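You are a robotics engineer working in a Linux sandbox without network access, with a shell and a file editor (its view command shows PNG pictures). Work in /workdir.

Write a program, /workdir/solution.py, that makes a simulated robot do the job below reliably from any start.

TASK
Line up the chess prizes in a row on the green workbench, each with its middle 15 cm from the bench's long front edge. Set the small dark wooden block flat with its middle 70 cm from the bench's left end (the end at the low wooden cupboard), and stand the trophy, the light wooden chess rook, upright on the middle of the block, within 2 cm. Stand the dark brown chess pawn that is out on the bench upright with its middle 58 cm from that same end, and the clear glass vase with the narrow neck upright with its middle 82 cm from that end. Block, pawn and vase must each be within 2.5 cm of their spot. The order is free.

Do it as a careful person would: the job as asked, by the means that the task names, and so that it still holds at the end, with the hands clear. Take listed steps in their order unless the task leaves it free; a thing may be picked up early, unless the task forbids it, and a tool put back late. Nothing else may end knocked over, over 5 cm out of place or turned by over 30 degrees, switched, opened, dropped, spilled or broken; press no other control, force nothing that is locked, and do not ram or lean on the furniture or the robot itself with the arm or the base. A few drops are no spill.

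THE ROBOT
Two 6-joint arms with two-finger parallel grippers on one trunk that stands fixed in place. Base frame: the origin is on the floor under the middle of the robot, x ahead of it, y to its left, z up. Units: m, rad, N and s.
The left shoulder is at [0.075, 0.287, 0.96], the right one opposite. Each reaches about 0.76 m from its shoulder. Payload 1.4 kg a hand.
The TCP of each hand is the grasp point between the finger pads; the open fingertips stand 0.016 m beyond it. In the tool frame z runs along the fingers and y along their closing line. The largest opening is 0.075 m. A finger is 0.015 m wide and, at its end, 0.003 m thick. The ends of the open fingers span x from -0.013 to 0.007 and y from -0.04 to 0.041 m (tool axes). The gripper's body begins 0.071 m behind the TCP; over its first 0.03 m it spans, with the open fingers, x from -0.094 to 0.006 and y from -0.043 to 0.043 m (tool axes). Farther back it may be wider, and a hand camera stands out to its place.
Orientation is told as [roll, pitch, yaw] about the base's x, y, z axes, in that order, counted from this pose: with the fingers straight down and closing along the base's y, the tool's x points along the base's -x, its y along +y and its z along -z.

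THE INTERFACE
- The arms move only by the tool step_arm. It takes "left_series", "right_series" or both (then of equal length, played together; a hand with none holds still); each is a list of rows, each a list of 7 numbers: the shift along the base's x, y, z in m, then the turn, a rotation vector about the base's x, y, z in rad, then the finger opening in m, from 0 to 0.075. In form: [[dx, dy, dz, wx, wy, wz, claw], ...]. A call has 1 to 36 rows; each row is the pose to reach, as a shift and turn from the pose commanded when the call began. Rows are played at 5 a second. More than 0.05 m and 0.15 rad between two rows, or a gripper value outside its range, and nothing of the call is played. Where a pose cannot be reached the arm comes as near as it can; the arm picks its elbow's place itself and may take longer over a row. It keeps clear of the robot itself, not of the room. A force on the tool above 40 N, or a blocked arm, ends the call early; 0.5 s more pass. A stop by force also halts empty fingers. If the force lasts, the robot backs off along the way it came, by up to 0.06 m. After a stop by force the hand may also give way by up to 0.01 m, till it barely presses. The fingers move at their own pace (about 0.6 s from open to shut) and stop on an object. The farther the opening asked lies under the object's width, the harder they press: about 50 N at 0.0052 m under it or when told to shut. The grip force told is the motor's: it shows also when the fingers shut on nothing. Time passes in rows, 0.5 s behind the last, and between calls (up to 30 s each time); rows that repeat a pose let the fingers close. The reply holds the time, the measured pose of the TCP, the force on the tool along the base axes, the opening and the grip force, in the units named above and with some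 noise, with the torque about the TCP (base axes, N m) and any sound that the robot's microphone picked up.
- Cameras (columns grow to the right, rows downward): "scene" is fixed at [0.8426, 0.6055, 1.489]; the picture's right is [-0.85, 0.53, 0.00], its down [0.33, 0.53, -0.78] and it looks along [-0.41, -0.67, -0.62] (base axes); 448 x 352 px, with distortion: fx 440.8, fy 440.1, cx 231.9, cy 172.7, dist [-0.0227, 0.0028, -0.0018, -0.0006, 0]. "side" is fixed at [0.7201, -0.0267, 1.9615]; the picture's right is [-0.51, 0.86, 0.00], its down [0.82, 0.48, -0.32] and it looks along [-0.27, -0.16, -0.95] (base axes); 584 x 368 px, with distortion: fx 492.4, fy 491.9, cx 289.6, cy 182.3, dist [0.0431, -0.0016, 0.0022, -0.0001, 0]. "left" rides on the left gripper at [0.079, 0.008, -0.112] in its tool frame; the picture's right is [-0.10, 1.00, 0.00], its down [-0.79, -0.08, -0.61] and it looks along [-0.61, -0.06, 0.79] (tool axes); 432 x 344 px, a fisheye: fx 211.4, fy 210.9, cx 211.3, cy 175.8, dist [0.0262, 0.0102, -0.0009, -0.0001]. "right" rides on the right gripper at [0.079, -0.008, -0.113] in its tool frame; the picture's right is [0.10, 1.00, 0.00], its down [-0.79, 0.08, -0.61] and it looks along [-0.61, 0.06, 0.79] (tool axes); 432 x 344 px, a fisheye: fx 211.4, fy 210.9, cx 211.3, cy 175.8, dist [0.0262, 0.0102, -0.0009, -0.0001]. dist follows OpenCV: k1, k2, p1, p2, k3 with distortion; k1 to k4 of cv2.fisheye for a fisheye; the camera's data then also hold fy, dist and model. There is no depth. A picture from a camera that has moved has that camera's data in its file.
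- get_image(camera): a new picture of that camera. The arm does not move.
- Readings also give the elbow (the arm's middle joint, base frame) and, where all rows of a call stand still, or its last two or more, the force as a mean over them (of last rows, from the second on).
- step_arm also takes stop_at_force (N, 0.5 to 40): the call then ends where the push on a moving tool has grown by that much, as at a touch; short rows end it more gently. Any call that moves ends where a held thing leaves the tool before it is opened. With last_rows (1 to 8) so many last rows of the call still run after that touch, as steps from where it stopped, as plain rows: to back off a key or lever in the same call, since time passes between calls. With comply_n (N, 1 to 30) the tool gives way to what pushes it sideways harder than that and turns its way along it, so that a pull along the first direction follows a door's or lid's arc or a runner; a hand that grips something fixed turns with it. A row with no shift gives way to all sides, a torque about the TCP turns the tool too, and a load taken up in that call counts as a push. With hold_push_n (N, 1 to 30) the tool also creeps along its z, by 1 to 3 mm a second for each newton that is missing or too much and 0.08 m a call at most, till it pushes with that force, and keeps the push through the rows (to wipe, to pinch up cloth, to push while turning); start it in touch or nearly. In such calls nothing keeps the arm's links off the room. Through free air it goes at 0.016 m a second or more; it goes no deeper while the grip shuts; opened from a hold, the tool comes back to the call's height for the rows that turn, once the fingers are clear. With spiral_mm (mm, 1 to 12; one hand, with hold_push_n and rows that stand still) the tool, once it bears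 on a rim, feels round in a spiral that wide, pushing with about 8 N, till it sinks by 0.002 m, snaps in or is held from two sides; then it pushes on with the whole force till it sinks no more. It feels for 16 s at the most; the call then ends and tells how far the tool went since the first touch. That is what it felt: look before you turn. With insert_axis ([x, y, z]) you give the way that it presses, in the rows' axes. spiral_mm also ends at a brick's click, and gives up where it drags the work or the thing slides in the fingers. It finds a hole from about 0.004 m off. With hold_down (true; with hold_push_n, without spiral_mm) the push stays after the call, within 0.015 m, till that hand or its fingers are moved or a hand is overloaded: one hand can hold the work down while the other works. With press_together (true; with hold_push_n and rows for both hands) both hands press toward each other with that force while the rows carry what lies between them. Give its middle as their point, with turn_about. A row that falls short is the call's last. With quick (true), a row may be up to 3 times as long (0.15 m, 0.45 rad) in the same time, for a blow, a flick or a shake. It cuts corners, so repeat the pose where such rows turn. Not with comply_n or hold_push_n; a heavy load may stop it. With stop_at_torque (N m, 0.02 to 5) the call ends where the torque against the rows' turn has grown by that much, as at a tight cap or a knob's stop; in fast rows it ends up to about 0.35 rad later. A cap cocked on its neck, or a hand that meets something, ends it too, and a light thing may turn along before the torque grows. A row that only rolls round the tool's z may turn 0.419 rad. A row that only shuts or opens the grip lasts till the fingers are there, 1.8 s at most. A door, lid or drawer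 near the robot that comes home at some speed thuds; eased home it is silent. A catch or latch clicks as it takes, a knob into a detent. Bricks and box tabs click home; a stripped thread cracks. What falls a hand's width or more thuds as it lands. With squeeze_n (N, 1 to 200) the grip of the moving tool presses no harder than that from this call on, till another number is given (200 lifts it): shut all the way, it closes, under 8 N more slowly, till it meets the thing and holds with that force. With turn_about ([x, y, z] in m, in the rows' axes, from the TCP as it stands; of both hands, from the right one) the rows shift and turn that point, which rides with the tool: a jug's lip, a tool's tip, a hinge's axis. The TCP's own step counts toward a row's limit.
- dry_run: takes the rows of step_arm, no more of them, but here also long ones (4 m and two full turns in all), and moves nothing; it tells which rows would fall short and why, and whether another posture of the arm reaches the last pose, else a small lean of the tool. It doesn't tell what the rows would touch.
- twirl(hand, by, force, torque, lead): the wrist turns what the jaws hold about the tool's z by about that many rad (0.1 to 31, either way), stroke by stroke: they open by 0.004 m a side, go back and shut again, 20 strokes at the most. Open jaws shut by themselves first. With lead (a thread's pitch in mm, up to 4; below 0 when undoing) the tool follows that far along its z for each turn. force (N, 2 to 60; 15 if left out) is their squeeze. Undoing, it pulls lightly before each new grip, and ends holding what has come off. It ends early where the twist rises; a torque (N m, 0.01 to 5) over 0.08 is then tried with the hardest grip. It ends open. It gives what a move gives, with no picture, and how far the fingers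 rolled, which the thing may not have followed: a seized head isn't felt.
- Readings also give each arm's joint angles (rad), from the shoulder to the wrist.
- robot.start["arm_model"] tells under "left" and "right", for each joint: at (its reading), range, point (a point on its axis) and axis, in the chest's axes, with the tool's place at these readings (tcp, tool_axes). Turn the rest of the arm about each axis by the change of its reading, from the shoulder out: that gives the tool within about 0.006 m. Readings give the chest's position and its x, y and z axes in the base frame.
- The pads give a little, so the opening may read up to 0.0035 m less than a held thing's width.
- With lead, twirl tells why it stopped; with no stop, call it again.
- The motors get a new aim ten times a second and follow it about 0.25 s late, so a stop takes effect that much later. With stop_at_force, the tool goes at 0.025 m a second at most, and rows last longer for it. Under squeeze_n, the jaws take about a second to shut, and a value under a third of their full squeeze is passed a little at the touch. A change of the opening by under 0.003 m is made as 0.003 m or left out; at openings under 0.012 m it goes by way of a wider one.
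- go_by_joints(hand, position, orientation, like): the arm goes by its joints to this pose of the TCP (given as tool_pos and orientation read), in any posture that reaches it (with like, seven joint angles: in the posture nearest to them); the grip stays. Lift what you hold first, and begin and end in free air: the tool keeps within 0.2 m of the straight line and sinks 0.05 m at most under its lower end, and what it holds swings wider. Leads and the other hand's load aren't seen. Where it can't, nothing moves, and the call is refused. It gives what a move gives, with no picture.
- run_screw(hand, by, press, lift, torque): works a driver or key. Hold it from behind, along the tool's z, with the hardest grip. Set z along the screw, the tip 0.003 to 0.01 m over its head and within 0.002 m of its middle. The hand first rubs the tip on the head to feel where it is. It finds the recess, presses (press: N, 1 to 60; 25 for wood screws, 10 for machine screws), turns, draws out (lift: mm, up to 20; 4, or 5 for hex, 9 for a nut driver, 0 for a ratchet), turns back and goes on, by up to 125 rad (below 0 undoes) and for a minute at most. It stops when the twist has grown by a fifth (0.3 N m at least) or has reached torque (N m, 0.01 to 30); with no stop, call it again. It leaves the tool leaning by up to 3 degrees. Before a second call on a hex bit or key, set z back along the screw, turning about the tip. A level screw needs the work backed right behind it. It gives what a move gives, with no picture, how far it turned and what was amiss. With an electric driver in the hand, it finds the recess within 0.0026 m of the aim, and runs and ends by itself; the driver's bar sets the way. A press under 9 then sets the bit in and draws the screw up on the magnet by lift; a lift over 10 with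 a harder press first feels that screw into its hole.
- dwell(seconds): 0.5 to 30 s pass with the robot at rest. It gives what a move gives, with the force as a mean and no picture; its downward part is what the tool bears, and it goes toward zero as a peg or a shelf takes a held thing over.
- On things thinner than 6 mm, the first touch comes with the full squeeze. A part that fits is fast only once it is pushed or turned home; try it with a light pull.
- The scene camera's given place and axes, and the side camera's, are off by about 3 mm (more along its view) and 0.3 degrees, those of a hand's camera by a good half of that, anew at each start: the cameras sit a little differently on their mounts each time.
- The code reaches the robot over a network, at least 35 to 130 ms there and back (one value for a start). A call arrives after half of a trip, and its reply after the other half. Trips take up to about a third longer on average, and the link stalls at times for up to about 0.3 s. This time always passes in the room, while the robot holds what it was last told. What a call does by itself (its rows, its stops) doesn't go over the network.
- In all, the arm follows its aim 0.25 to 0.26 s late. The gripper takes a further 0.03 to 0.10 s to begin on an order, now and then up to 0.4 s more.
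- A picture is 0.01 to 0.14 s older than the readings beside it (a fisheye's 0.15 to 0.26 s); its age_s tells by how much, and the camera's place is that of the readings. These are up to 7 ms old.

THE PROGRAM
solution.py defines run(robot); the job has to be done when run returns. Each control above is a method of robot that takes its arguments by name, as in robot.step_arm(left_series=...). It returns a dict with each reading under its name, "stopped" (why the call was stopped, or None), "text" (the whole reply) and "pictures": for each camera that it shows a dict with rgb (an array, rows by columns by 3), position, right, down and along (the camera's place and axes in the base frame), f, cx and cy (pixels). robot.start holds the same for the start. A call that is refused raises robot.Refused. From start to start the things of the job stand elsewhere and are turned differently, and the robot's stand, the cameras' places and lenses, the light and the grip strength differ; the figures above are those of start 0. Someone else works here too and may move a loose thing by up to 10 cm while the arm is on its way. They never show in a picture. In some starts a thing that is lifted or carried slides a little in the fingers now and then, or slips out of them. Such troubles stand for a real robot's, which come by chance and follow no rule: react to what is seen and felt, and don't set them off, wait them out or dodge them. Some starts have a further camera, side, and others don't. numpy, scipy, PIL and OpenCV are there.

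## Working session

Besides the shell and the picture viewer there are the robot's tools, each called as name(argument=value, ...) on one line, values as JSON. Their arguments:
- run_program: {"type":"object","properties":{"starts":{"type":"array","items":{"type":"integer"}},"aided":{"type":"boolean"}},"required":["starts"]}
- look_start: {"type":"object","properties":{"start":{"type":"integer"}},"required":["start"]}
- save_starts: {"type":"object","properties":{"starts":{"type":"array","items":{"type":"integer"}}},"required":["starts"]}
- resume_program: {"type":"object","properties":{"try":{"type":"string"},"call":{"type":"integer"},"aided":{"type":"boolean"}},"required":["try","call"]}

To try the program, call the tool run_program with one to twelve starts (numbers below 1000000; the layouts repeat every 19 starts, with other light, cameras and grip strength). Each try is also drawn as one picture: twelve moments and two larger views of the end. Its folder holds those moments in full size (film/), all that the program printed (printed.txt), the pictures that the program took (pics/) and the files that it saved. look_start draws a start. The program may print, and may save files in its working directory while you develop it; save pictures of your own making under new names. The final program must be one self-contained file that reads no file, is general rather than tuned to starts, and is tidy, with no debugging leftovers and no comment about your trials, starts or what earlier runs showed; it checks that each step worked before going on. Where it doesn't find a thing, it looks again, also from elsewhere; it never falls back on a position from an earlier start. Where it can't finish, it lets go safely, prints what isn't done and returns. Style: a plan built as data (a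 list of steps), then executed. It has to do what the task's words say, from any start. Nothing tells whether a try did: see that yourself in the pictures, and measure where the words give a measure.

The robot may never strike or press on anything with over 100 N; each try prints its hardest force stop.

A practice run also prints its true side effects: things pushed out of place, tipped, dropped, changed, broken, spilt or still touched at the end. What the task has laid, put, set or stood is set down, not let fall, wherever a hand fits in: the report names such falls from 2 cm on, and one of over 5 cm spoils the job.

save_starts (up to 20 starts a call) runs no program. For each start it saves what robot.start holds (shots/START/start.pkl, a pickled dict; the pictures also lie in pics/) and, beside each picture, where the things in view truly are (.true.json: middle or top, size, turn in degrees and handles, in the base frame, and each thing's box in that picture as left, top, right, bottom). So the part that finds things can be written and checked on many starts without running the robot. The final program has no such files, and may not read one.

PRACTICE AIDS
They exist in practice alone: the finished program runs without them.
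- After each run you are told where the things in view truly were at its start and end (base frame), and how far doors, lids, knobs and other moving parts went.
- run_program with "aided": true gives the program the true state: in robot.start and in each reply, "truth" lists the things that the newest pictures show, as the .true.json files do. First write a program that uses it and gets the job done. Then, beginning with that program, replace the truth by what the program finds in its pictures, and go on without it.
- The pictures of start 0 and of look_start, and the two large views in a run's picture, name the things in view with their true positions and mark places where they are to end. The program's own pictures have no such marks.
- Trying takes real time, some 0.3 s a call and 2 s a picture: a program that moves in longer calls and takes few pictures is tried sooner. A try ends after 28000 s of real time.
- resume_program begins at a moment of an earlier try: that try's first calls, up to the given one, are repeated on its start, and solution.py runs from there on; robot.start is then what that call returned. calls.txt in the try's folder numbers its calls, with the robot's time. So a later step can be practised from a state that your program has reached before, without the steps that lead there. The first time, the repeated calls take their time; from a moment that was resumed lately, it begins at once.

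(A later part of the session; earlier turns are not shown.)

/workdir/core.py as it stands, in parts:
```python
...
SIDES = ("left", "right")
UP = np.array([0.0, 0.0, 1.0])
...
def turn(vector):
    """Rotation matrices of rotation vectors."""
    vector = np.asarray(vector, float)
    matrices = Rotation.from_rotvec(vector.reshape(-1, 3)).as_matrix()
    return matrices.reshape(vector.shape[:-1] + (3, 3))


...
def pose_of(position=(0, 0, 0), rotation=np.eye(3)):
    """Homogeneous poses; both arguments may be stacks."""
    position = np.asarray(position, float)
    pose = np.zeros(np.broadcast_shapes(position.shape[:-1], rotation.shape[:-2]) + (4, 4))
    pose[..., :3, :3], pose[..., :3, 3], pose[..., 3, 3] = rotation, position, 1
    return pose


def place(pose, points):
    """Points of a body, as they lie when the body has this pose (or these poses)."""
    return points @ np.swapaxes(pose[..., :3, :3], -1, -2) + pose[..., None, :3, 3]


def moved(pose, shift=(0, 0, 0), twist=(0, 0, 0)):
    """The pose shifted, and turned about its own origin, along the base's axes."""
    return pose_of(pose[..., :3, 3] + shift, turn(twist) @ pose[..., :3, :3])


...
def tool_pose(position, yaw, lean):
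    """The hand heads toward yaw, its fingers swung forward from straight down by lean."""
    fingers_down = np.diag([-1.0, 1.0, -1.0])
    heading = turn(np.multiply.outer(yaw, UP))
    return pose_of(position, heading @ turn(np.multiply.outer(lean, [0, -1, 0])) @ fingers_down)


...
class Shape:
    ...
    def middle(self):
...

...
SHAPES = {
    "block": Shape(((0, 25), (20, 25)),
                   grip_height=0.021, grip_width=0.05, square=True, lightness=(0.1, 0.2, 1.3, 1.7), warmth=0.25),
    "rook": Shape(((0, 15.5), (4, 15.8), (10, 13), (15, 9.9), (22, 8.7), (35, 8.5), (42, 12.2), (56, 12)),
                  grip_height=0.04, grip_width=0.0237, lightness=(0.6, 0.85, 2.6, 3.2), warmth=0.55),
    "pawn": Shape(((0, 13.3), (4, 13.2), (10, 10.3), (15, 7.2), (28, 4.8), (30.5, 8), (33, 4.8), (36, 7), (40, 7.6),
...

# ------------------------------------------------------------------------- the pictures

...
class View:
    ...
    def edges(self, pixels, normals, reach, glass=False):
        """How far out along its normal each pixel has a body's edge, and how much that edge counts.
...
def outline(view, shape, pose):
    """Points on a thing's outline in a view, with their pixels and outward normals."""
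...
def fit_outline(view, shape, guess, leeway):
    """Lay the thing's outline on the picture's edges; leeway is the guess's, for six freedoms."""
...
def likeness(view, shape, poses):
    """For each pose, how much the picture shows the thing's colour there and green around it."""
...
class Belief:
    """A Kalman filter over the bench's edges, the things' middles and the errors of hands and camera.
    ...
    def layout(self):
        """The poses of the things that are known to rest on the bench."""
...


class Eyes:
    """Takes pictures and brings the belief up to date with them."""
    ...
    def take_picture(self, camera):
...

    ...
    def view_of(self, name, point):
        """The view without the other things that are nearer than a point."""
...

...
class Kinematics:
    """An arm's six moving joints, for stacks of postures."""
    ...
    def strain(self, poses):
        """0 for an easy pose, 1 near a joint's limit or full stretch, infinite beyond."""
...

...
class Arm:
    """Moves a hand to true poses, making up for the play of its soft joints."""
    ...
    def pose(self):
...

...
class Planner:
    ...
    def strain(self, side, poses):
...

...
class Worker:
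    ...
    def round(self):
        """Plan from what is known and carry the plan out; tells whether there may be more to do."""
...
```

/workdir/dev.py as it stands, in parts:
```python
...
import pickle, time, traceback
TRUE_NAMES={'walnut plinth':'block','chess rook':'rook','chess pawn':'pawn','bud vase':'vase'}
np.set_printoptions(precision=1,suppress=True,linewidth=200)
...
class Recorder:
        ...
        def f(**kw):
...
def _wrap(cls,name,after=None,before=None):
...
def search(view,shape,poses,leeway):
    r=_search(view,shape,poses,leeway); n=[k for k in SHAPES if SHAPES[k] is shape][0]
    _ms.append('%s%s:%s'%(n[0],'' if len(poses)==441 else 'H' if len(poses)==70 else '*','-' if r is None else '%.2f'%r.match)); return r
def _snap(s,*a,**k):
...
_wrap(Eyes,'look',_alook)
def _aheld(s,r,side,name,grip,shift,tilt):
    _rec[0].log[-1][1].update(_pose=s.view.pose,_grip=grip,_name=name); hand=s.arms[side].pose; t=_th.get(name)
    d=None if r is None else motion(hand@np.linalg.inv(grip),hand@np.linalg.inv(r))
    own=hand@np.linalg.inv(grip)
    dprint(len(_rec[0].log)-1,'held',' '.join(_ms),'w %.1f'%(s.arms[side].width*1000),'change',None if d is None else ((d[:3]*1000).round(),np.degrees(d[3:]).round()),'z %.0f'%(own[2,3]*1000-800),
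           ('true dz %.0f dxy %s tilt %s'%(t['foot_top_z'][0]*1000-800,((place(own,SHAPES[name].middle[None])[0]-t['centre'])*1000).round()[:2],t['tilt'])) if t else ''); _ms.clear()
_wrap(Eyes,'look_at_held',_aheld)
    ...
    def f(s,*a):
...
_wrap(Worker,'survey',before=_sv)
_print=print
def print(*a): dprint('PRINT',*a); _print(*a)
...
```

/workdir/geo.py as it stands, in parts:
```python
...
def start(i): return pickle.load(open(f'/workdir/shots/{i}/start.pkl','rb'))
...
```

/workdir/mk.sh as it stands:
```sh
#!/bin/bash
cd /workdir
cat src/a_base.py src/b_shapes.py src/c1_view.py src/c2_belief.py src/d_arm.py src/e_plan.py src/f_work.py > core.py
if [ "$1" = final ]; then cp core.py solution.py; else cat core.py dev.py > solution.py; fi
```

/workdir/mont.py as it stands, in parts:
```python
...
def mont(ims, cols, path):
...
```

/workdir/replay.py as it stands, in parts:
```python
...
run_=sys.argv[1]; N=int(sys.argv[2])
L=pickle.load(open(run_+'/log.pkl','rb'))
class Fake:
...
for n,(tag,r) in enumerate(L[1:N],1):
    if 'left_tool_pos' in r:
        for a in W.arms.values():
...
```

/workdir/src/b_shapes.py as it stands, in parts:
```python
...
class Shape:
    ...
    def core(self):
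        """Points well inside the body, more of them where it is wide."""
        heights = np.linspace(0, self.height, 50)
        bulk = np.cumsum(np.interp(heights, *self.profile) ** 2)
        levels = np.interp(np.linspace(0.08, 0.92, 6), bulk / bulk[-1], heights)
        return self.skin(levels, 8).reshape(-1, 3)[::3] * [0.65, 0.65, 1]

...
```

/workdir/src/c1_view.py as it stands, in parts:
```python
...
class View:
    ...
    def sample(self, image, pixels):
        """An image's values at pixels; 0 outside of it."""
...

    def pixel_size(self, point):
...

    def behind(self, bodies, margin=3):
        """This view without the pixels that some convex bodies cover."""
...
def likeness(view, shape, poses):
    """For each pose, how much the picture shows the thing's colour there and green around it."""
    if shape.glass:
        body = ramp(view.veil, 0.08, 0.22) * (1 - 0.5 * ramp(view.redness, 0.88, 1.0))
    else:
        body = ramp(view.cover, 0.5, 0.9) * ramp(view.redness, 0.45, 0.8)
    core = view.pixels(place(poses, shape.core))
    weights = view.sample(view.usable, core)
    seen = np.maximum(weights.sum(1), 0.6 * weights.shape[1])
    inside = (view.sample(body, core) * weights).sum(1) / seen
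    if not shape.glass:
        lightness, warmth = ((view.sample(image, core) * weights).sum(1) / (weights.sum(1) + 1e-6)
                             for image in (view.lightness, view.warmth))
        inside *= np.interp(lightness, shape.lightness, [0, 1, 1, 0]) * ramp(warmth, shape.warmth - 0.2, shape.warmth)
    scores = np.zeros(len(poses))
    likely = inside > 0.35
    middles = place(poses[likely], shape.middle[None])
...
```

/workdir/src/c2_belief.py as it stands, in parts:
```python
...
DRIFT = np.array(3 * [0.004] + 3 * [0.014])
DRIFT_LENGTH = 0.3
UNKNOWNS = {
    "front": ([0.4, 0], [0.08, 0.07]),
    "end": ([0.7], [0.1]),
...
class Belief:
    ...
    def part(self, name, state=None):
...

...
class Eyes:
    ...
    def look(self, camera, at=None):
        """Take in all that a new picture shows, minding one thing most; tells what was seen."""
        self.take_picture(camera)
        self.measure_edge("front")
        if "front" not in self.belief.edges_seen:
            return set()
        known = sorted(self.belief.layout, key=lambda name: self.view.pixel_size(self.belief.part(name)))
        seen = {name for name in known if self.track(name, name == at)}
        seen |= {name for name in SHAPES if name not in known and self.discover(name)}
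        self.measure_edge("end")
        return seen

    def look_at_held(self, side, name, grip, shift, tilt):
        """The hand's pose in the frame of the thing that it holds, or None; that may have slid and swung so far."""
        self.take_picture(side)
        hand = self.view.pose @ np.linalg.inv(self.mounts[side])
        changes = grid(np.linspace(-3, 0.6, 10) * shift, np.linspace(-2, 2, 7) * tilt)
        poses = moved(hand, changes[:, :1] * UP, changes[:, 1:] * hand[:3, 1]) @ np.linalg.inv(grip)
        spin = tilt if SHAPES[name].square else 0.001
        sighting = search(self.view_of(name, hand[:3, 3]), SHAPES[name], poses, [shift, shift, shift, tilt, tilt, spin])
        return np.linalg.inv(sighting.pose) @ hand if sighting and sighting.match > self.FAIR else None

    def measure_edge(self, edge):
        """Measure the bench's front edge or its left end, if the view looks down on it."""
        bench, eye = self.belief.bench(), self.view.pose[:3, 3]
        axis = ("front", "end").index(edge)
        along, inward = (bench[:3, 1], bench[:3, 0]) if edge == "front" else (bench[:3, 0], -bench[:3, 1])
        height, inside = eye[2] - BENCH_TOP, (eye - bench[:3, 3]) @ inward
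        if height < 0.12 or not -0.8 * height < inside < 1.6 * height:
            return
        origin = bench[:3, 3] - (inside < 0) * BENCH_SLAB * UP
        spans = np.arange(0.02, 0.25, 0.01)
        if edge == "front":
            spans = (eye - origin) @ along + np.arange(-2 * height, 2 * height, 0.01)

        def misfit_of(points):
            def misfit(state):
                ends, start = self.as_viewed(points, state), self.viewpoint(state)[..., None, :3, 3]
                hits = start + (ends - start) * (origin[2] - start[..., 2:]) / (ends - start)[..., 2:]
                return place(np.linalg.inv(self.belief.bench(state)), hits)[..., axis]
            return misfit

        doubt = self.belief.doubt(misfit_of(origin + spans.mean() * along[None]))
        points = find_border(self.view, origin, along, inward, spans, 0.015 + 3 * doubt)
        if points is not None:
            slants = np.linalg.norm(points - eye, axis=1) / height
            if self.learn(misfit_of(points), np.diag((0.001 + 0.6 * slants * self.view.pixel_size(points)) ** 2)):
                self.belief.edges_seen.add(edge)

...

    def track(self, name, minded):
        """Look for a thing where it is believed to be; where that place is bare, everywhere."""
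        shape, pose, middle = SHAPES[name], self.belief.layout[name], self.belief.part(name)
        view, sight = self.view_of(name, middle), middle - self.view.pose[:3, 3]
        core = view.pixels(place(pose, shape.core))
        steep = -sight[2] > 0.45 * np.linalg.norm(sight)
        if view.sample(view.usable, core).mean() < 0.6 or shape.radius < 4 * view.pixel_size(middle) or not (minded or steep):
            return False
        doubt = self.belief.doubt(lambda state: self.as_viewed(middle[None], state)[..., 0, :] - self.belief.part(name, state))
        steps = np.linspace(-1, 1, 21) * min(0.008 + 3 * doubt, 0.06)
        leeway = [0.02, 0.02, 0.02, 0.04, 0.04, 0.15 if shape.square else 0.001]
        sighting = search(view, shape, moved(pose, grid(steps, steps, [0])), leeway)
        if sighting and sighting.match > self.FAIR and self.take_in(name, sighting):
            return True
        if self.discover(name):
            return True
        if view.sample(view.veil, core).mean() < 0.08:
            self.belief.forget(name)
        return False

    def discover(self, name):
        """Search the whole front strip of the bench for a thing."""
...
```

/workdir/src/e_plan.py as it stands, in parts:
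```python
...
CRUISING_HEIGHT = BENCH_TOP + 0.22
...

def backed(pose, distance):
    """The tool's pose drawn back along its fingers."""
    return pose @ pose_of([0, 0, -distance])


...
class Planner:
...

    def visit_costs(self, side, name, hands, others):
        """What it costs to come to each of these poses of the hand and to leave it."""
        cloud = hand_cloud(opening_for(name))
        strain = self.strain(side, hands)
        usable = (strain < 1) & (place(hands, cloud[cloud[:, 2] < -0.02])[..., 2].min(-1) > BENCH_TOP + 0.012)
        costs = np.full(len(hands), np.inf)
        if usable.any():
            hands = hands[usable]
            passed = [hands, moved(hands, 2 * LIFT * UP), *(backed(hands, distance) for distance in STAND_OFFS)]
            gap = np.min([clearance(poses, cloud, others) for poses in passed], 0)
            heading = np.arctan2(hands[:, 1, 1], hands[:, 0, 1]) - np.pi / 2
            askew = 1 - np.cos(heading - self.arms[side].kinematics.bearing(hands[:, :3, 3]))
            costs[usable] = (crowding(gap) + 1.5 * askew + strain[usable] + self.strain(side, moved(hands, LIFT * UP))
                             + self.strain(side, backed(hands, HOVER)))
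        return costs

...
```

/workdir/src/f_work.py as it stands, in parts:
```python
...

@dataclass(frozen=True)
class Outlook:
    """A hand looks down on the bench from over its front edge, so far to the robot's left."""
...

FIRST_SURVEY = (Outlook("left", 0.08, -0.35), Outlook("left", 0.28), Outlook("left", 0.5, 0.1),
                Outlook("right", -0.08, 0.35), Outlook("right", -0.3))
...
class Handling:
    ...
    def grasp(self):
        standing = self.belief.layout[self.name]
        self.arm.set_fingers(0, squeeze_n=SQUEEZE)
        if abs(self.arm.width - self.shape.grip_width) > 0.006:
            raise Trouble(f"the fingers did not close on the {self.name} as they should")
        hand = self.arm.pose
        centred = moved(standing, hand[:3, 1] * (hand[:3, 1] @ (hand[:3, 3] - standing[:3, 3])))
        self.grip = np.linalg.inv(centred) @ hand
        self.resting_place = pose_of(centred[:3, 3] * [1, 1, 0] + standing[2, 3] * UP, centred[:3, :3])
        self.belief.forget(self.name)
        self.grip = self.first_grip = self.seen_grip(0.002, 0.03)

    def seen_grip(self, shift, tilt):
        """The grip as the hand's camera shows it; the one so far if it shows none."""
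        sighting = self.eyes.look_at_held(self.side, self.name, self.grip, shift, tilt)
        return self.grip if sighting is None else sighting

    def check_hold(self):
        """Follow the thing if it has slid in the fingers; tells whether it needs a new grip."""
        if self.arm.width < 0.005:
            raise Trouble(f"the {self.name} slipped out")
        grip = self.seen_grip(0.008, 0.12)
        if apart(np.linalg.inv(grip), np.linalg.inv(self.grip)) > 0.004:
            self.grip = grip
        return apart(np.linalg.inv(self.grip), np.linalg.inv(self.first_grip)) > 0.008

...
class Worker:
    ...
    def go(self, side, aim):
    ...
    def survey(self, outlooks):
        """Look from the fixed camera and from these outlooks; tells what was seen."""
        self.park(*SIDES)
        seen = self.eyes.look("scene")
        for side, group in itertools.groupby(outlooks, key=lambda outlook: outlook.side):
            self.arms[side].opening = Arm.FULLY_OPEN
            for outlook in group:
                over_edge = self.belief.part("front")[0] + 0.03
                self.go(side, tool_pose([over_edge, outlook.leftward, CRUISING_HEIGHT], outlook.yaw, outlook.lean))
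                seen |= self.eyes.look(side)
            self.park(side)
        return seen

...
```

```bash
cd /workdir; ls runs; head -75 runs/007_start0/dbg.txt; echo ...; head -12 runs/007_start7/dbg.txt
```

```text
002_start0
003_start0
004_start0
005_start1
005_start12
005_start15
005_start2
005_start4
005_start5
005_start7
005_start9
007_start0
007_start1
007_start7
3 look scene b*:1.00 r*:0.59 p*:1.00 v*:0.90 | b[-10  -6   0] p[-7 -2  0] r[-8 -3  0] v[-12  -9   0] | bench [-11.  -3.] skew 
5 look left p:0.99 r:1.00 b:0.99 | b[-10  -7   0] p[-7 -3  0] r[-8 -1  0] | bench [-11.  -2.] skew [-0.9 -2.4  3.7]
7 look left p:0.96 r:1.00 | p[-4 -3  0] r[-5 -1  0] | bench [ -8. -15.] skew [-1.8 -2.8  3.8]
9 look left p:1.00 | p[-2 -2  0] | bench [-7. -8.] skew [-2.2 -2.3  4.1]
12 look right r:1.00 b:1.00 v:0.92 p:1.00 | b[-6 -1  0] p[-2 -2  0] r[-4  0  0] v[-7  0  0] | bench [-7. -7.] skew [ 1.5  0.7 -2.8]
14 look right b:1.00 v:0.49 r:1.00 p:1.00 | b[-4 -1  0] p[-1 -2  0] r[-2  0  0] v[-5 -1  0] | bench [-5. -7.] skew [ 1.4  0.9 -2.9]
PLAN block r L40 y34>60 c2.7 | rook r L30 y45>30 c5.6 | pawn l L20 y-15>-15 c0.4 | vase r L25 y0>15 c1.1
16 look scene p:1.00 r:0.55 v:0.87 b:0.99 | b[-3 -2  0] p[-1 -1  0] r[-2  0  0] v[-5 -1  0] | bench [-5. -7.] skew 
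-- approach block t 27.7
18 look right b:0.98 | b[-1 -1  0] | bench [-4. -6.] skew [ 1.4  0.8 -3. ]
20 look right b:0.98 | b[ 0 -1  0] | bench [-3. -6.] skew [ 1.4  0.8 -3.1]
22 look right b:0.95 | b[ 0 -1  0] | bench [-3. -6.] skew [ 1.3  0.7 -3.1]
24 look right b:0.86 | b[ 0 -1  0] | bench [-3. -6.] skew [ 1.3  0.7 -3.1]
26 look right b:0.72 | b[0 0 0] | bench [-3. -6.] skew [ 1.3  0.6 -3.1]
-- grasp block t 43.6
28 held bH:0.88 w 49.5 change (array([ 1., -1.,  0.]), array([-1.,  0.,  0.])) z -0 true dz 0 dxy [-1.  0.] tilt 0
-- carry block t 46.0
30 held bH:0.82 w 49.5 change (array([ 0., -0., -0.]), array([ 0., -0., -1.])) z 11 true dz 10 dxy [ 0. -0.] tilt 0
32 held bH:0.87 w 49.5 change (array([-1., -0.,  0.]), array([0., 1., 1.])) z 13 true dz 12 dxy [1. 2.] tilt 1
34 held bH:0.91 w 49.5 change (array([-0., -0.,  0.]), array([-0.,  0., -0.])) z 13 true dz 13 dxy [0. 2.] tilt 0
36 held bH:0.85 w 49.5 change (array([-1., -1.,  0.]), array([-0.,  1., -0.])) z 12 true dz 11 dxy [-1.  3.] tilt 0
38 held bH:0.79 w 49.5 change (array([-0., -1.,  0.]), array([-0., -0., -1.])) z 12 true dz 11 dxy [-1.  4.] tilt 0
40 held bH:0.66 w 49.5 change (array([-0., -0.,  0.]), array([1., 0., 2.])) z 12 true dz 11 dxy [-1.  4.] tilt 0
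42 held bH:0.65 w 49.5 change (array([-0., -0.,  1.]), array([1., 0., 1.])) z 13 true dz 11 dxy [-3.  5.] tilt 0
-- set_down block t 59.0
-- withdraw block t 65.4
51 look right b:0.95 | b[-1  4  0] | bench [-3. -6.] skew [ 1.3  0.6 -3.1]
53 look right r:0.63 b:0.96 | b[1 3 0] r[-1  1  0] | bench [-4. -5.] skew [ 1.2  0.6 -3.2]
55 look scene p:1.00 b:0.82 r:0.59 v:0.90 | b[1 3 0] p[-1  0  0] r[-1  1  0] v[-2  0  0] | bench [-4. -5.] skew 
-- approach rook t 74.8
57 look right r:1.00 | r[-1  1  0] | bench [-4. -5.] skew [ 1.3  0.6 -3.3]
59 look right r:1.00 | r[-1  1  0] | bench [-4. -5.] skew [ 1.3  0.6 -3.3]
61 look right r:1.00 | r[-1  1  0] | bench [-4. -5.] skew [ 1.3  0.7 -3.3]
63 look right r:0.98 | r[-1  1  0] | bench [-4. -5.] skew [ 1.3  0.6 -3.3]
65 look right r:0.91 | r[-1  1  0] | bench [-4. -5.] skew [ 1.3  0.6 -3.3]
-- grasp rook t 85.1
67 held rH:0.69 w 22.7 change (array([1., 1., 1.]), array([ 0., -0.,  0.])) z 0 true dz 0 dxy [-2.  2.] tilt 2
-- carry rook t 88.2
70 held rH:0.72 w 22.7 change (array([ 2.,  2., -1.]), array([ 4., -3.,  0.])) z 13 true dz 12 dxy [-1.  3.] tilt 2
72 held rH:0.71 w 22.7 change (array([ 5.,  5., -3.]), array([ 13., -13.,  -0.])) z 14 true dz 13 dxy [1. 1.] tilt 2
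75 held rH:0.71 w 22.7 change (array([-1., -0.,  1.]), array([ 1., -0., -0.])) z 14 true dz 14 dxy [-2. -2.] tilt 19
77 held rH:0.83 w 22.7 change (array([-4., -3.,  6.]), array([-5.,  9., -0.])) z 14 true dz 13 dxy [-4.  0.] tilt 18
80 held rH:0.67 w 22.7 change (array([ 0.,  0., -1.]), array([-1.,  3., -0.])) z 32 true dz 27 dxy [-3. -0.] tilt 9
82 held rH:0.43 w 22.7 change (array([-1., -1., -1.]), array([-7.,  6., -1.])) z 34 true dz 30 dxy [-3.  1.] tilt 8
84 held rH:0.37 w 22.7 change (array([-0., -1.,  2.]), array([ 2., -6.,  1.])) z 33 true dz 28 dxy [-3.  1.] tilt 8
-- set_down rook t 103.9
-- withdraw rook t 109.6
92 look right r:0.29 b:0.97 p:0.97 | b[0 2 0] p[-2  0  0] r[7 3 0] | bench [-5. -5.] skew [ 1.5  0.7 -3.3]
94 look right r:0.57 p:1.00 | p[-1  0  0] r[3 2 0] | bench [-4. -5.] skew [ 1.5  0.6 -3.4]
96 look scene p:1.00 r:0.49 v:0.87 | p[-1  0  0] r[2 2 0] v[-2  0  0] | bench [-4. -5.] skew 
-- approach pawn t 19.1
98 look left p:0.98 r:0.54 | p[-1  1  0] r[1 1 0] | bench [-4. -5.] skew [-2.6 -2.3  3.5]
100 look left p:1.00 | p[-1  1  0] | bench [-4. -4.] skew [-2.6 -2.3  3.6]
102 look left p:0.99 | p[-1  1  0] | bench [-4. -4.] skew [-2.6 -2.3  3.6]
104 look left p:0.99 | p[-1  1  0] | bench [-4. -4.] skew [-2.6 -2.2  3.6]
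106 look left p:1.00 | p[-1  1  0] | bench [-4. -4.] skew [-2.6 -2.2  3.6]
108 look left p:1.00 | p[-1  1  0] | bench [-4. -4.] skew [-2.6 -2.2  3.6]
-- grasp pawn t 129.9
110 held pH:0.76 w 15.2 change (array([ 0., -2., -1.]), array([ 0.,  1., -0.])) z -0 true dz 0 dxy [-1.  1.] tilt 0
-- carry pawn t 132.9
113 held pH:0.76 w 15.2 change (array([-0.,  0.,  1.]), array([-0., -2.,  0.])) z 10 true dz 10 dxy [-0. -1.] tilt 1
115 held pH:0.81 w 15.2 change (array([-0., -0.,  1.]), array([-0., -2.,  0.])) z 14 true dz 16 dxy [-1. -0.] tilt 2
117 held pH:0.77 w 15.2 change (array([ 4., -1., -2.]), array([ -0., -13.,  -0.])) z 14 true dz 15 dxy [-1.  0.] tilt 2
-- set_down pawn t 140.7
-- withdraw pawn t 151.1
131 look left p:0.95 r:0.61 | p[-1  2  0] r[0 1 0] | bench [-4. -4.] skew [-2.5 -2.3  3.6]
133 look left p:1.00 r:0.54 | p[-1  1  0] r[0 1 0] | bench [-4. -5.] skew [-2.5 -2.3  3.6]
135 look scene p:1.00 r:0.50 v:0.90 | p[-1  1  0] r[0 1 0] v[-2  0  0] | bench [-4. -5.] skew 
-- approach vase t 119.1
137 look right v:0.52 r:0.59 p:0.81 | p[-1  1  0] r[0 1 0] v[-2  0  0] | bench [-4. -5.] skew [ 1.3  0.5 -3.3]
139 look right v:0.54 r:0.60 | r[0 1 0] v[-2  0  0] | bench [-4. -5.] skew [ 1.2  0.5 -3.3]
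141 look right v:0.43 r:0.46 | r[0 1 0] v[-2  0  0] | bench [-4. -4.] skew [ 1.2  0.5 -3.3]
143 look right v:0.57 | v[-3  0  1] | bench [-4. -4.] skew [ 1.2  0.5 -3.3]
145 look right v:0.45 | v[-2  0  1] | bench [-4. -4.] skew [ 1.2  0.5 -3.3]
-- grasp vase t 170.2
...
3 look scene b*:0.93 r*:- p*:0.19 v*:0.90 | b[-2  3  0] v[-1  0  0] | bench [-5.  2.] skew 
PRINT Looking and planning anew: the left hand has no free way
4 look scene v:0.87 b:0.89 r*:- p*:0.20 | b[-2  2  0] v[-1  0  0] | bench [-4.  2.] skew 
PRINT Looking and planning anew: the left hand has no free way
5 look scene v:0.86 b:0.90 r*:- p*:0.16 | b[-1  1  0] v[-1 -1  0] | bench [-3.  1.] skew 
PRINT Looking and planning anew: the left hand has no free way
6 look scene v:0.86 b:0.89 r*:- p*:0.20 | b[-1  0  0] v[ 0 -2  0] | bench [-3.  1.] skew 
PRINT Looking and planning anew: the left hand has no free way
7 look scene v:0.93 b:0.89 r*:- p*:0.19 | b[0 0 0] v[ 0 -3  0] | bench [-2.  1.] skew 
PRINT Looking and planning anew: the left hand has no free way
8 look scene v:0.86 b:0.96 r*:- p*:0.23 | b[ 0 -1  0] v[ 0 -3  0] | bench [-2.  1.] skew 
PRINT Looking and planning anew: the left hand has no free way
```

```bash
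cd /workdir; grep -n -E "PLAN|PRINT|held bH|withdraw block" runs/007_start1/dbg.txt | head -24; sed -n 1,6p runs/007_start1/dbg.txt
cat > ov.py <<'E'
# overlay: ov.py RUN name idx...
import sys,pickle,types
exec(open('core.py').read())
from mont import mont
L=pickle.load(open(sys.argv[1]+'/log.pkl','rb')); name=sys.argv[2]; ims=[]
TN={'block':'walnut plinth','rook':'chess rook','pawn':'chess pawn','vase':'bud vase'}
st=L[0][1]; b=Belief(); rb=types.SimpleNamespace(start=st); arms={s:Arm(rb,s,b) for s in SIDES}; E=Eyes(rb,b,arms); sh=SHAPES[name]
for n in map(int,sys.argv[3:]):
    r=L[n][1]; (c,p),=r['pictures'].items(); b.state,b.spread,b.rotations,_=r['_belief']
    last=[x for _,x in L[:n] if 'left_tool_pos' in x][-1]
    for a in arms.values(): a.reply=last
    rb.get_image=lambda camera:r; E.take_picture(c); v=E.view
    if '_grip' in r: T=v.pose@np.linalg.inv(E.mounts[c])@np.linalg.inv(r['_grip'])
    elif name in b.layout: T=b.layout[name]
    else:
        t=[t for _,x in L[:n+1] for t in x.get('truth') or [] if t['name']==TN[name]][-1]; T=pose_of([*t['centre'][:2],t['foot_top_z'][0]],turn([0,0,np.radians(t['yaw'])]))
    v=E.view_of(name,place(T,sh.middle[None])[0])
    s=fit_outline(v,sh,T,[.01,.01,.01,.04,.04,.1 if sh.square else .001]); P,px,nn=outline(v,sh,s.pose); off,w=v.edges(px,nn,3,sh.glass)
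    c0=px.mean(0); k=270/np.ptp(px,axis=0).max(); M=np.array([[k,0,200-c0[0]*k],[0,k,200-c0[1]*k]])
    im=cv2.warpAffine(np.clip(p['rgb']*1.3,0,255).astype(np.uint8),M,(400,400),flags=cv2.INTER_CUBIC); u=cv2.warpAffine(v.usable,M,(400,400))<0.5
    im[u]=(im[u]*0.7+[0,0,60]).astype(np.uint8); f=lambda q:tuple((q*k+M[:,2]).round().astype(int))
    for q,o,ww,m in zip(px,off,w,nn):
        cv2.circle(im,f(q),1,(255,255,255),-1)
        if ww: cv2.circle(im,f(q+o*m),2,(255,0,0) if ww==1 else (255,255,0),-1)
    cv2.putText(im,'%d m%.2f l%.2f'%(n,s.match,likeness(v,sh,s.pose[None])[0]),(5,20),0,0.6,(255,255,0),2); ims.append(im)
mont(ims,4,'v/p.png')
E
OMP_NUM_THREADS=1 python ov.py runs/007_start0 rook 3 65 67 70 72 82 92 94
```

```text
7:PLAN block r L35 y40>60 c2.3 | rook l L30 y-45>-30 c5.6 | pawn l L20 y-15>-15 c0.4 | vase r L30 y-0>30 c1.3
13:-- withdraw block t 41.9
16:PRINT Looking and planning anew: the block is not where it was
17:PLAN block r L35 y28>60 c2.7 | rook l L30 y-45>-30 c5.6 | pawn l L20 y-15>-15 c0.4 | vase r L30 y-0>30 c1.3
26:41 held bH:0.97 w 49.4 change (array([-1.,  1.,  0.]), array([-1.,  1.,  0.])) z 0 true dz 0 dxy [ 3. -0.] tilt 0
28:43 held bH:0.98 w 49.4 change (array([-0., -0.,  0.]), array([-1.,  0., -0.])) z 14 true dz 11 dxy [ 2. -1.] tilt 1
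29:45 held bH:0.98 w 49.4 change (array([-0., -0.,  0.]), array([-1., -0., -0.])) z 13 true dz 10 dxy [1. 3.] tilt 2
30:47 held bH:0.96 w 49.0 change (array([ -2.,  -2., -11.]), array([-2.,  0.,  1.])) z 14 true dz 0 dxy [3. 6.] tilt 0
32:-- withdraw block t 79.2
35:PRINT Looking and planning anew: the block slid in the fingers
36:PLAN block r L35 y36>60 c2.4 | rook l L30 y-45>-30 c5.5 | pawn l L20 y-15>-15 c0.4 | vase r L30 y-0>30 c1.3
45:72 held bH:0.96 w 49.4 change (array([-1.,  1.,  1.]), array([-1.,  0.,  0.])) z 0 true dz 0 dxy [4. 1.] tilt 0
47:74 held bH:0.97 w 49.4 change (array([-1., -0.,  1.]), array([-0.,  1.,  1.])) z 12 true dz 9 dxy [3. 1.] tilt 1
48:76 held bH:0.97 w 49.4 change (array([-1., -0.,  0.]), array([-0.,  1.,  0.])) z 12 true dz 8 dxy [1. 4.] tilt 1
49:78 held bH:0.97 w 49.4 change (array([-1., -0.,  0.]), array([-0.,  1.,  1.])) z 13 true dz 9 dxy [1. 5.] tilt 1
50:80 held bH:0.97 w 49.4 change (array([-1., -0.,  0.]), array([-0.,  1.,  1.])) z 13 true dz 8 dxy [-0.  6.] tilt 1
51:82 held bH:0.91 w 49.4 change (array([-1., -0.,  0.]), array([0., 1., 1.])) z 14 true dz 7 dxy [-1.  7.] tilt 1
52:84 held bH:0.94 w 49.4 change (array([-0., -1.,  1.]), array([-1.,  0., -0.])) z 13 true dz 6 dxy [-2.  8.] tilt 1
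53:86 held bH:0.89 w 49.4 change (array([-1., -0.,  0.]), array([-0.,  1.,  1.])) z 12 true dz 4 dxy [-2.  9.] tilt 1
55:-- withdraw block t 121.5
221:PRINT Not found: the block
222:PRINT Not done: the block is not in its place
223:PRINT Not done: the rook is not in its place
3 look scene b*:0.74 r*:0.34 p*:- v*:0.87 | b[-4  0  0] v[-4  1  0] | bench [ -7. -48.] skew 
5 look left b:0.99 r*:0.99 p*:0.98 | b[-1 -2  0] p[-1 -3  0] r[ 0 -1  0] | bench [ -4. -48.] skew [ 1.3 -1.3  0.6]
7 look left p:0.98 r:1.00 b:0.93 | b[ 4 -5  0] p[ 3 -3  0] r[ 3 -2  0] | bench [  0. -19.] skew [ 1.  -2.4  0.8]
9 look left p:1.00 | p[ 5 -4  0] | bench [  2. -14.] skew [ 0.5 -2.5  0.9]
12 look right r:0.98 b:1.00 v:0.85 p:0.99 | b[2 0 0] p[2 0 0] r[2 2 0] v[1 2 0] | bench [ -1. -12.] skew [ 2.8  1.9 -1.2]
14 look right v:0.56 b:1.00 r:1.00 p:0.97 | b[0 0 0] p[ 1 -1  0] r[1 1 0] v[0 1 0] | bench [ -2. -13.] skew [ 2.3  3.  -1. ]
```

View /workdir/v/p.png

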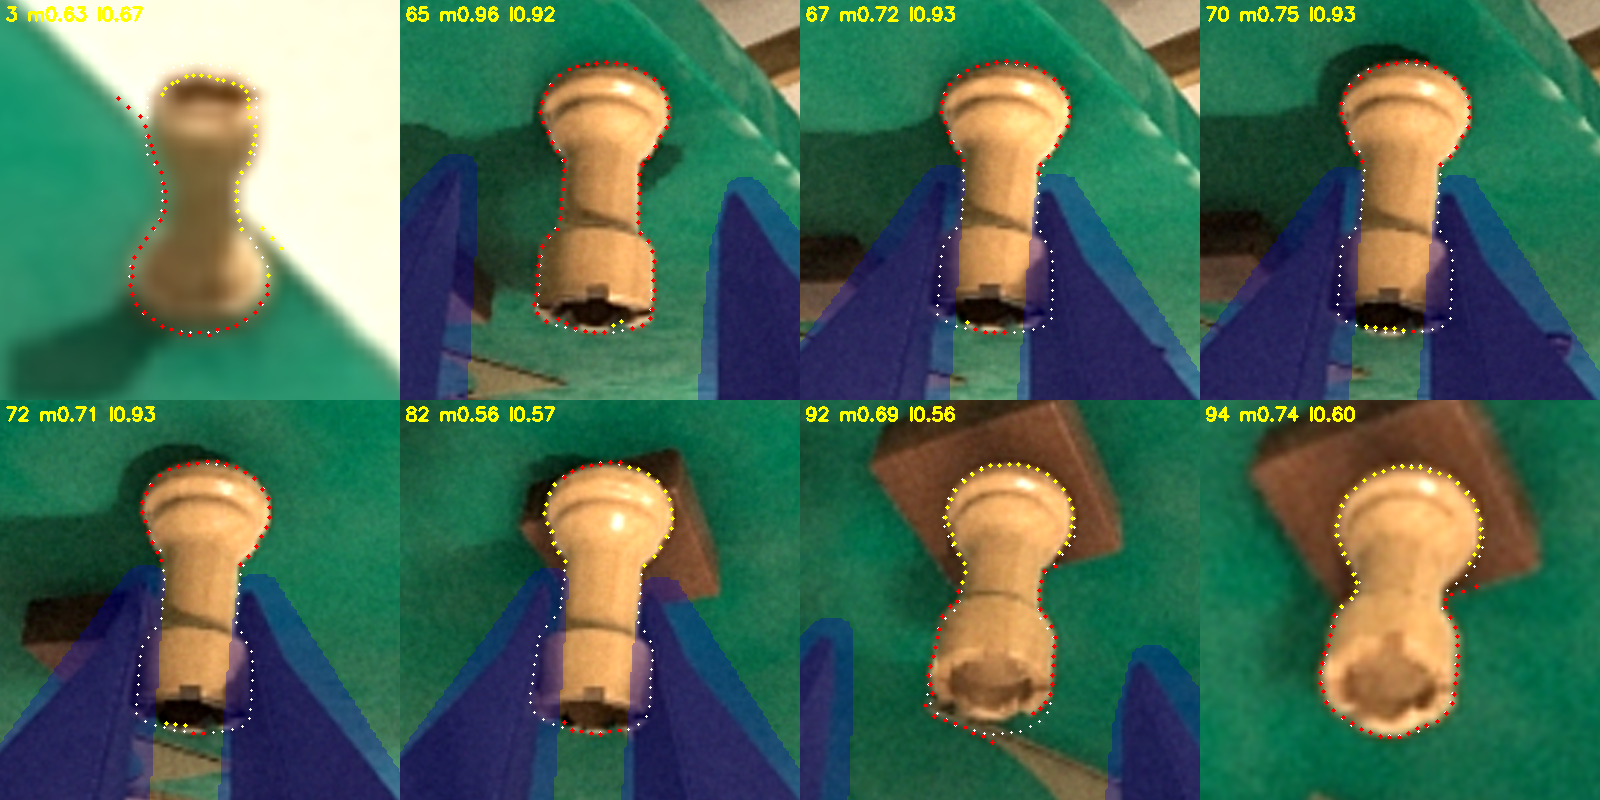

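```bash
cd /workdir; cat > t3.py <<'E'
exec(open('core.py').read())
import geo
np.set_printoptions(precision=1,suppress=True,linewidth=200)
K=Kinematics(geo.start(0),'left')
for z in (1.0,1.02):
  print('z',z,'rows: x; cols lean 0..0.7; y=0.28 then y=0.08')
  for x in (0.335,0.385,0.435,0.485):
    L=np.arange(0,0.71,0.1)
    print(x,K.strain(tool_pose(np.array([[x,0.28,z]]*len(L)),0*L,L)),K.strain(tool_pose(np.array([[x,0.08,z]]*len(L)),0*L-0.35,L)))
E
OMP_NUM_THREADS=1 python t3.py
```

```text
z 1.0 rows: x; cols lean 0..0.7; y=0.28 then y=0.08
0.335 [0.8 0.5 0.1 0.  0.  0.  0.  0. ] [1.  0.8 0.3 0.  0.  0.  0.  0. ]
0.385 [1.  0.6 0.2 0.  0.  0.  0.  0. ] [inf 1.  0.5 0.  0.  0.  0.  0. ]
0.435 [inf 0.9 0.4 0.  0.  0.  0.  0. ] [inf inf 1.  0.4 0.1 0.  0.  0. ]
0.485 [inf inf 0.9 0.3 0.  0.  0.  0. ] [inf inf inf 1.  0.7 0.3 0.  0. ]
z 1.02 rows: x; cols lean 0..0.7; y=0.28 then y=0.08
0.335 [1.  0.8 0.4 0.  0.  0.  0.  0. ] [inf 1.  0.6 0.1 0.  0.  0.  0. ]
0.385 [inf 0.9 0.5 0.  0.  0.  0.  0. ] [inf inf 0.9 0.3 0.  0.  0.  0. ]
0.435 [inf inf 0.7 0.2 0.  0.  0.  0. ] [inf inf inf 0.7 0.3 0.  0.  0. ]
0.485 [inf inf inf 0.6 0.1 0.  0.  0. ] [inf inf inf inf 1.  0.5 0.2 0. ]
```

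```bash
cd /workdir; python - <<'E'
def sub(p,a,b):
    s=open(p).read(); assert a in s,(p,a); open(p,'w').write(s.replace(a,b))
sub('src/b_shapes.py',"[::3] * [0.65, 0.65, 1]","[::3] * [0.72, 0.72, 1]")
sub('src/c1_view.py',"seen = np.maximum(weights.sum(1), 0.6 * weights.shape[1])","seen = np.maximum(weights.sum(1), 0.3 * weights.shape[1])")
sub('src/c2_belief.py',"view.sample(view.usable, core).mean() < 0.6 or","view.sample(view.usable, core).mean() < 0.3 or")
s=open('src/c2_belief.py').read(); a=s.index("    def look_at_held"); b=s.index("    def measure_edge")
s=s[:a]+'''    def look_at_held(self, side, name, grip):
        """The hand's pose in the frame of the thing that it holds, which may have slid or swung; or None."""
        self.take_picture(side)
        shape, hand = SHAPES[name], self.view.pose @ np.linalg.inv(self.mounts[side])
        view, slides = self.view_of(name, hand[:3, 3]), np.arange(-0.024, 0.0061, 0.002)[:, None] * UP
        best, most = None, self.FAIR
        for swing in (0, 0.15, -0.15, 0.3, -0.3):
            if most < 1 - 0.7 * abs(swing):
                poses = moved(hand, slides, swing * hand[:3, 1]) @ np.linalg.inv(grip)
                for sighting in (fit_outline(view, shape, poses[-4], HELD_LEEWAY), search(view, shape, poses, HELD_LEEWAY)):
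                    if sighting and sighting.match - 0.7 * abs(swing) > most:
                        best, most = np.linalg.inv(sighting.pose) @ hand, sighting.match - 0.7 * abs(swing) + 0.05
        held = hand @ np.linalg.inv(grip if best is None else best)
        self.view = self.view.behind([place(held, shape.cloud)])
        self.measure_edge("front")
        for other in self.nearest_first():
            self.track(other, other == "block", persist=False)
        return best

    def nearest_first(self):
        return sorted(self.belief.layout, key=lambda name: self.view.pixel_size(self.belief.part(name)))

'''+s[b:]
s=s.replace("known = sorted(self.belief.layout, key=lambda name: self.view.pixel_size(self.belief.part(name)))","known = self.nearest_first()")
s=s.replace("def track(self, name, minded):","def track(self, name, minded, persist=True):")
s=s.replace('''        if self.discover(name):
            return True
        if view.sample(view.veil, core).mean() < 0.08:
''','''        if persist and self.discover(name):
            return True
        if persist and view.sample(view.veil, core).mean() < 0.08:
''')
s=s.replace("DRIFT_LENGTH = 0.3\n","DRIFT_LENGTH = 0.3\nHELD_LEEWAY = (0.0015, 0.0015, 0.0015, 0.02, 0.02, 0.02)\n")
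open('src/c2_belief.py','w').write(s)
sub('src/f_work.py','''self.seen_grip(0.002, 0.03)

    def seen_grip(self, shift, tilt):''','''self.seen_grip()

    def seen_grip(self):''')
sub('src/f_work.py','''        sighting = self.eyes.look_at_held(self.side, self.name, self.grip, shift, tilt)
        return self.grip if sighting is None else sighting''','''        grip = self.eyes.look_at_held(self.side, self.name, self.grip)
        return self.grip if grip is None else grip''')
sub('src/f_work.py',"self.seen_grip(0.008, 0.12)","self.seen_grip()")
sub('src/f_work.py','''                over_edge = self.belief.part("front")[0] + 0.03
                self.go(side, tool_pose([over_edge, outlook.leftward, CRUISING_HEIGHT], outlook.yaw, outlook.lean))
''','''                self.go(side, self.planner.outlook_pose(outlook))
''')
s=open('src/f_work.py').read(); a=s.index("@dataclass(frozen=True)\nclass Outlook"); b=s.index("FIRST_SURVEY =")
blk=s[a:b]; open('src/f_work.py','w').write(s[:a]+s[b:])
sub('src/e_plan.py',"def backed(",blk+"def backed(")
sub('src/e_plan.py','''    def visit_costs(''','''    def outlook_pose(self, outlook):
        """The hand's pose for an outlook, drawn in and leaning more as far as its reach demands."""
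        changes = np.linspace(0, 1, 16)
        positions = [self.belief.part("front")[0] + 0.03, outlook.leftward, CRUISING_HEIGHT] - np.outer(changes, [0.15, 0, 0])
        poses = tool_pose(positions, np.full(16, outlook.yaw), outlook.lean + 0.4 * changes)
        return poses[np.argmin(self.strain(outlook.side, poses) + 2 * changes)]

    def visit_costs(''')
sub('dev.py',"def _aheld(s,r,side,name,grip,shift,tilt):","def _aheld(s,r,side,name,grip):")
sub('dev.py',"'H' if len(poses)==70","'H' if len(poses)==16")
sub('dev.py',"_print=print","""def _note(s,kind,*a): _rec[0].log[-1][1].setdefault('_meas',[]).append((kind,*a))
def _ti(s,name,sg):
    T=np.linalg.inv(s.view.pose); _note(s,'thing',name,place(T@sg.pose,SHAPES[name].middle[None])[0],T[:3,:3]@sg.spread@T[:3,:3].T,sg.match,(T@sg.pose)[:3,2])
_wrap(Eyes,'take_in',before=_ti)
_fb=find_border
def find_border(view,origin,along,inward,spans,leeway):
    r=_fb(view,origin,along,inward,spans,leeway)
    if r is not None: _note(None,'front' if abs(along[1])>.5 else 'end',place(np.linalg.inv(view.pose),r),origin[2])
    return r
_print=print""")
E
./mk.sh
cat > res.py <<'E'
# short look at a batch of runs
import sys,glob,re
for d in sorted(glob.glob('runs/%s_start*'%sys.argv[1]),key=lambda d:int(d.split('start')[1])):
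    t=open(d+'/dbg.txt').read().split('\n')
    print(d,[l for l in t if l.startswith('PLAN')][:1],t[-2][:9])
    for l in t:
        if re.match('PRINT|Traceback|.*Error',l): print('    ',l[:150])
E
```

```text
(no output)
```

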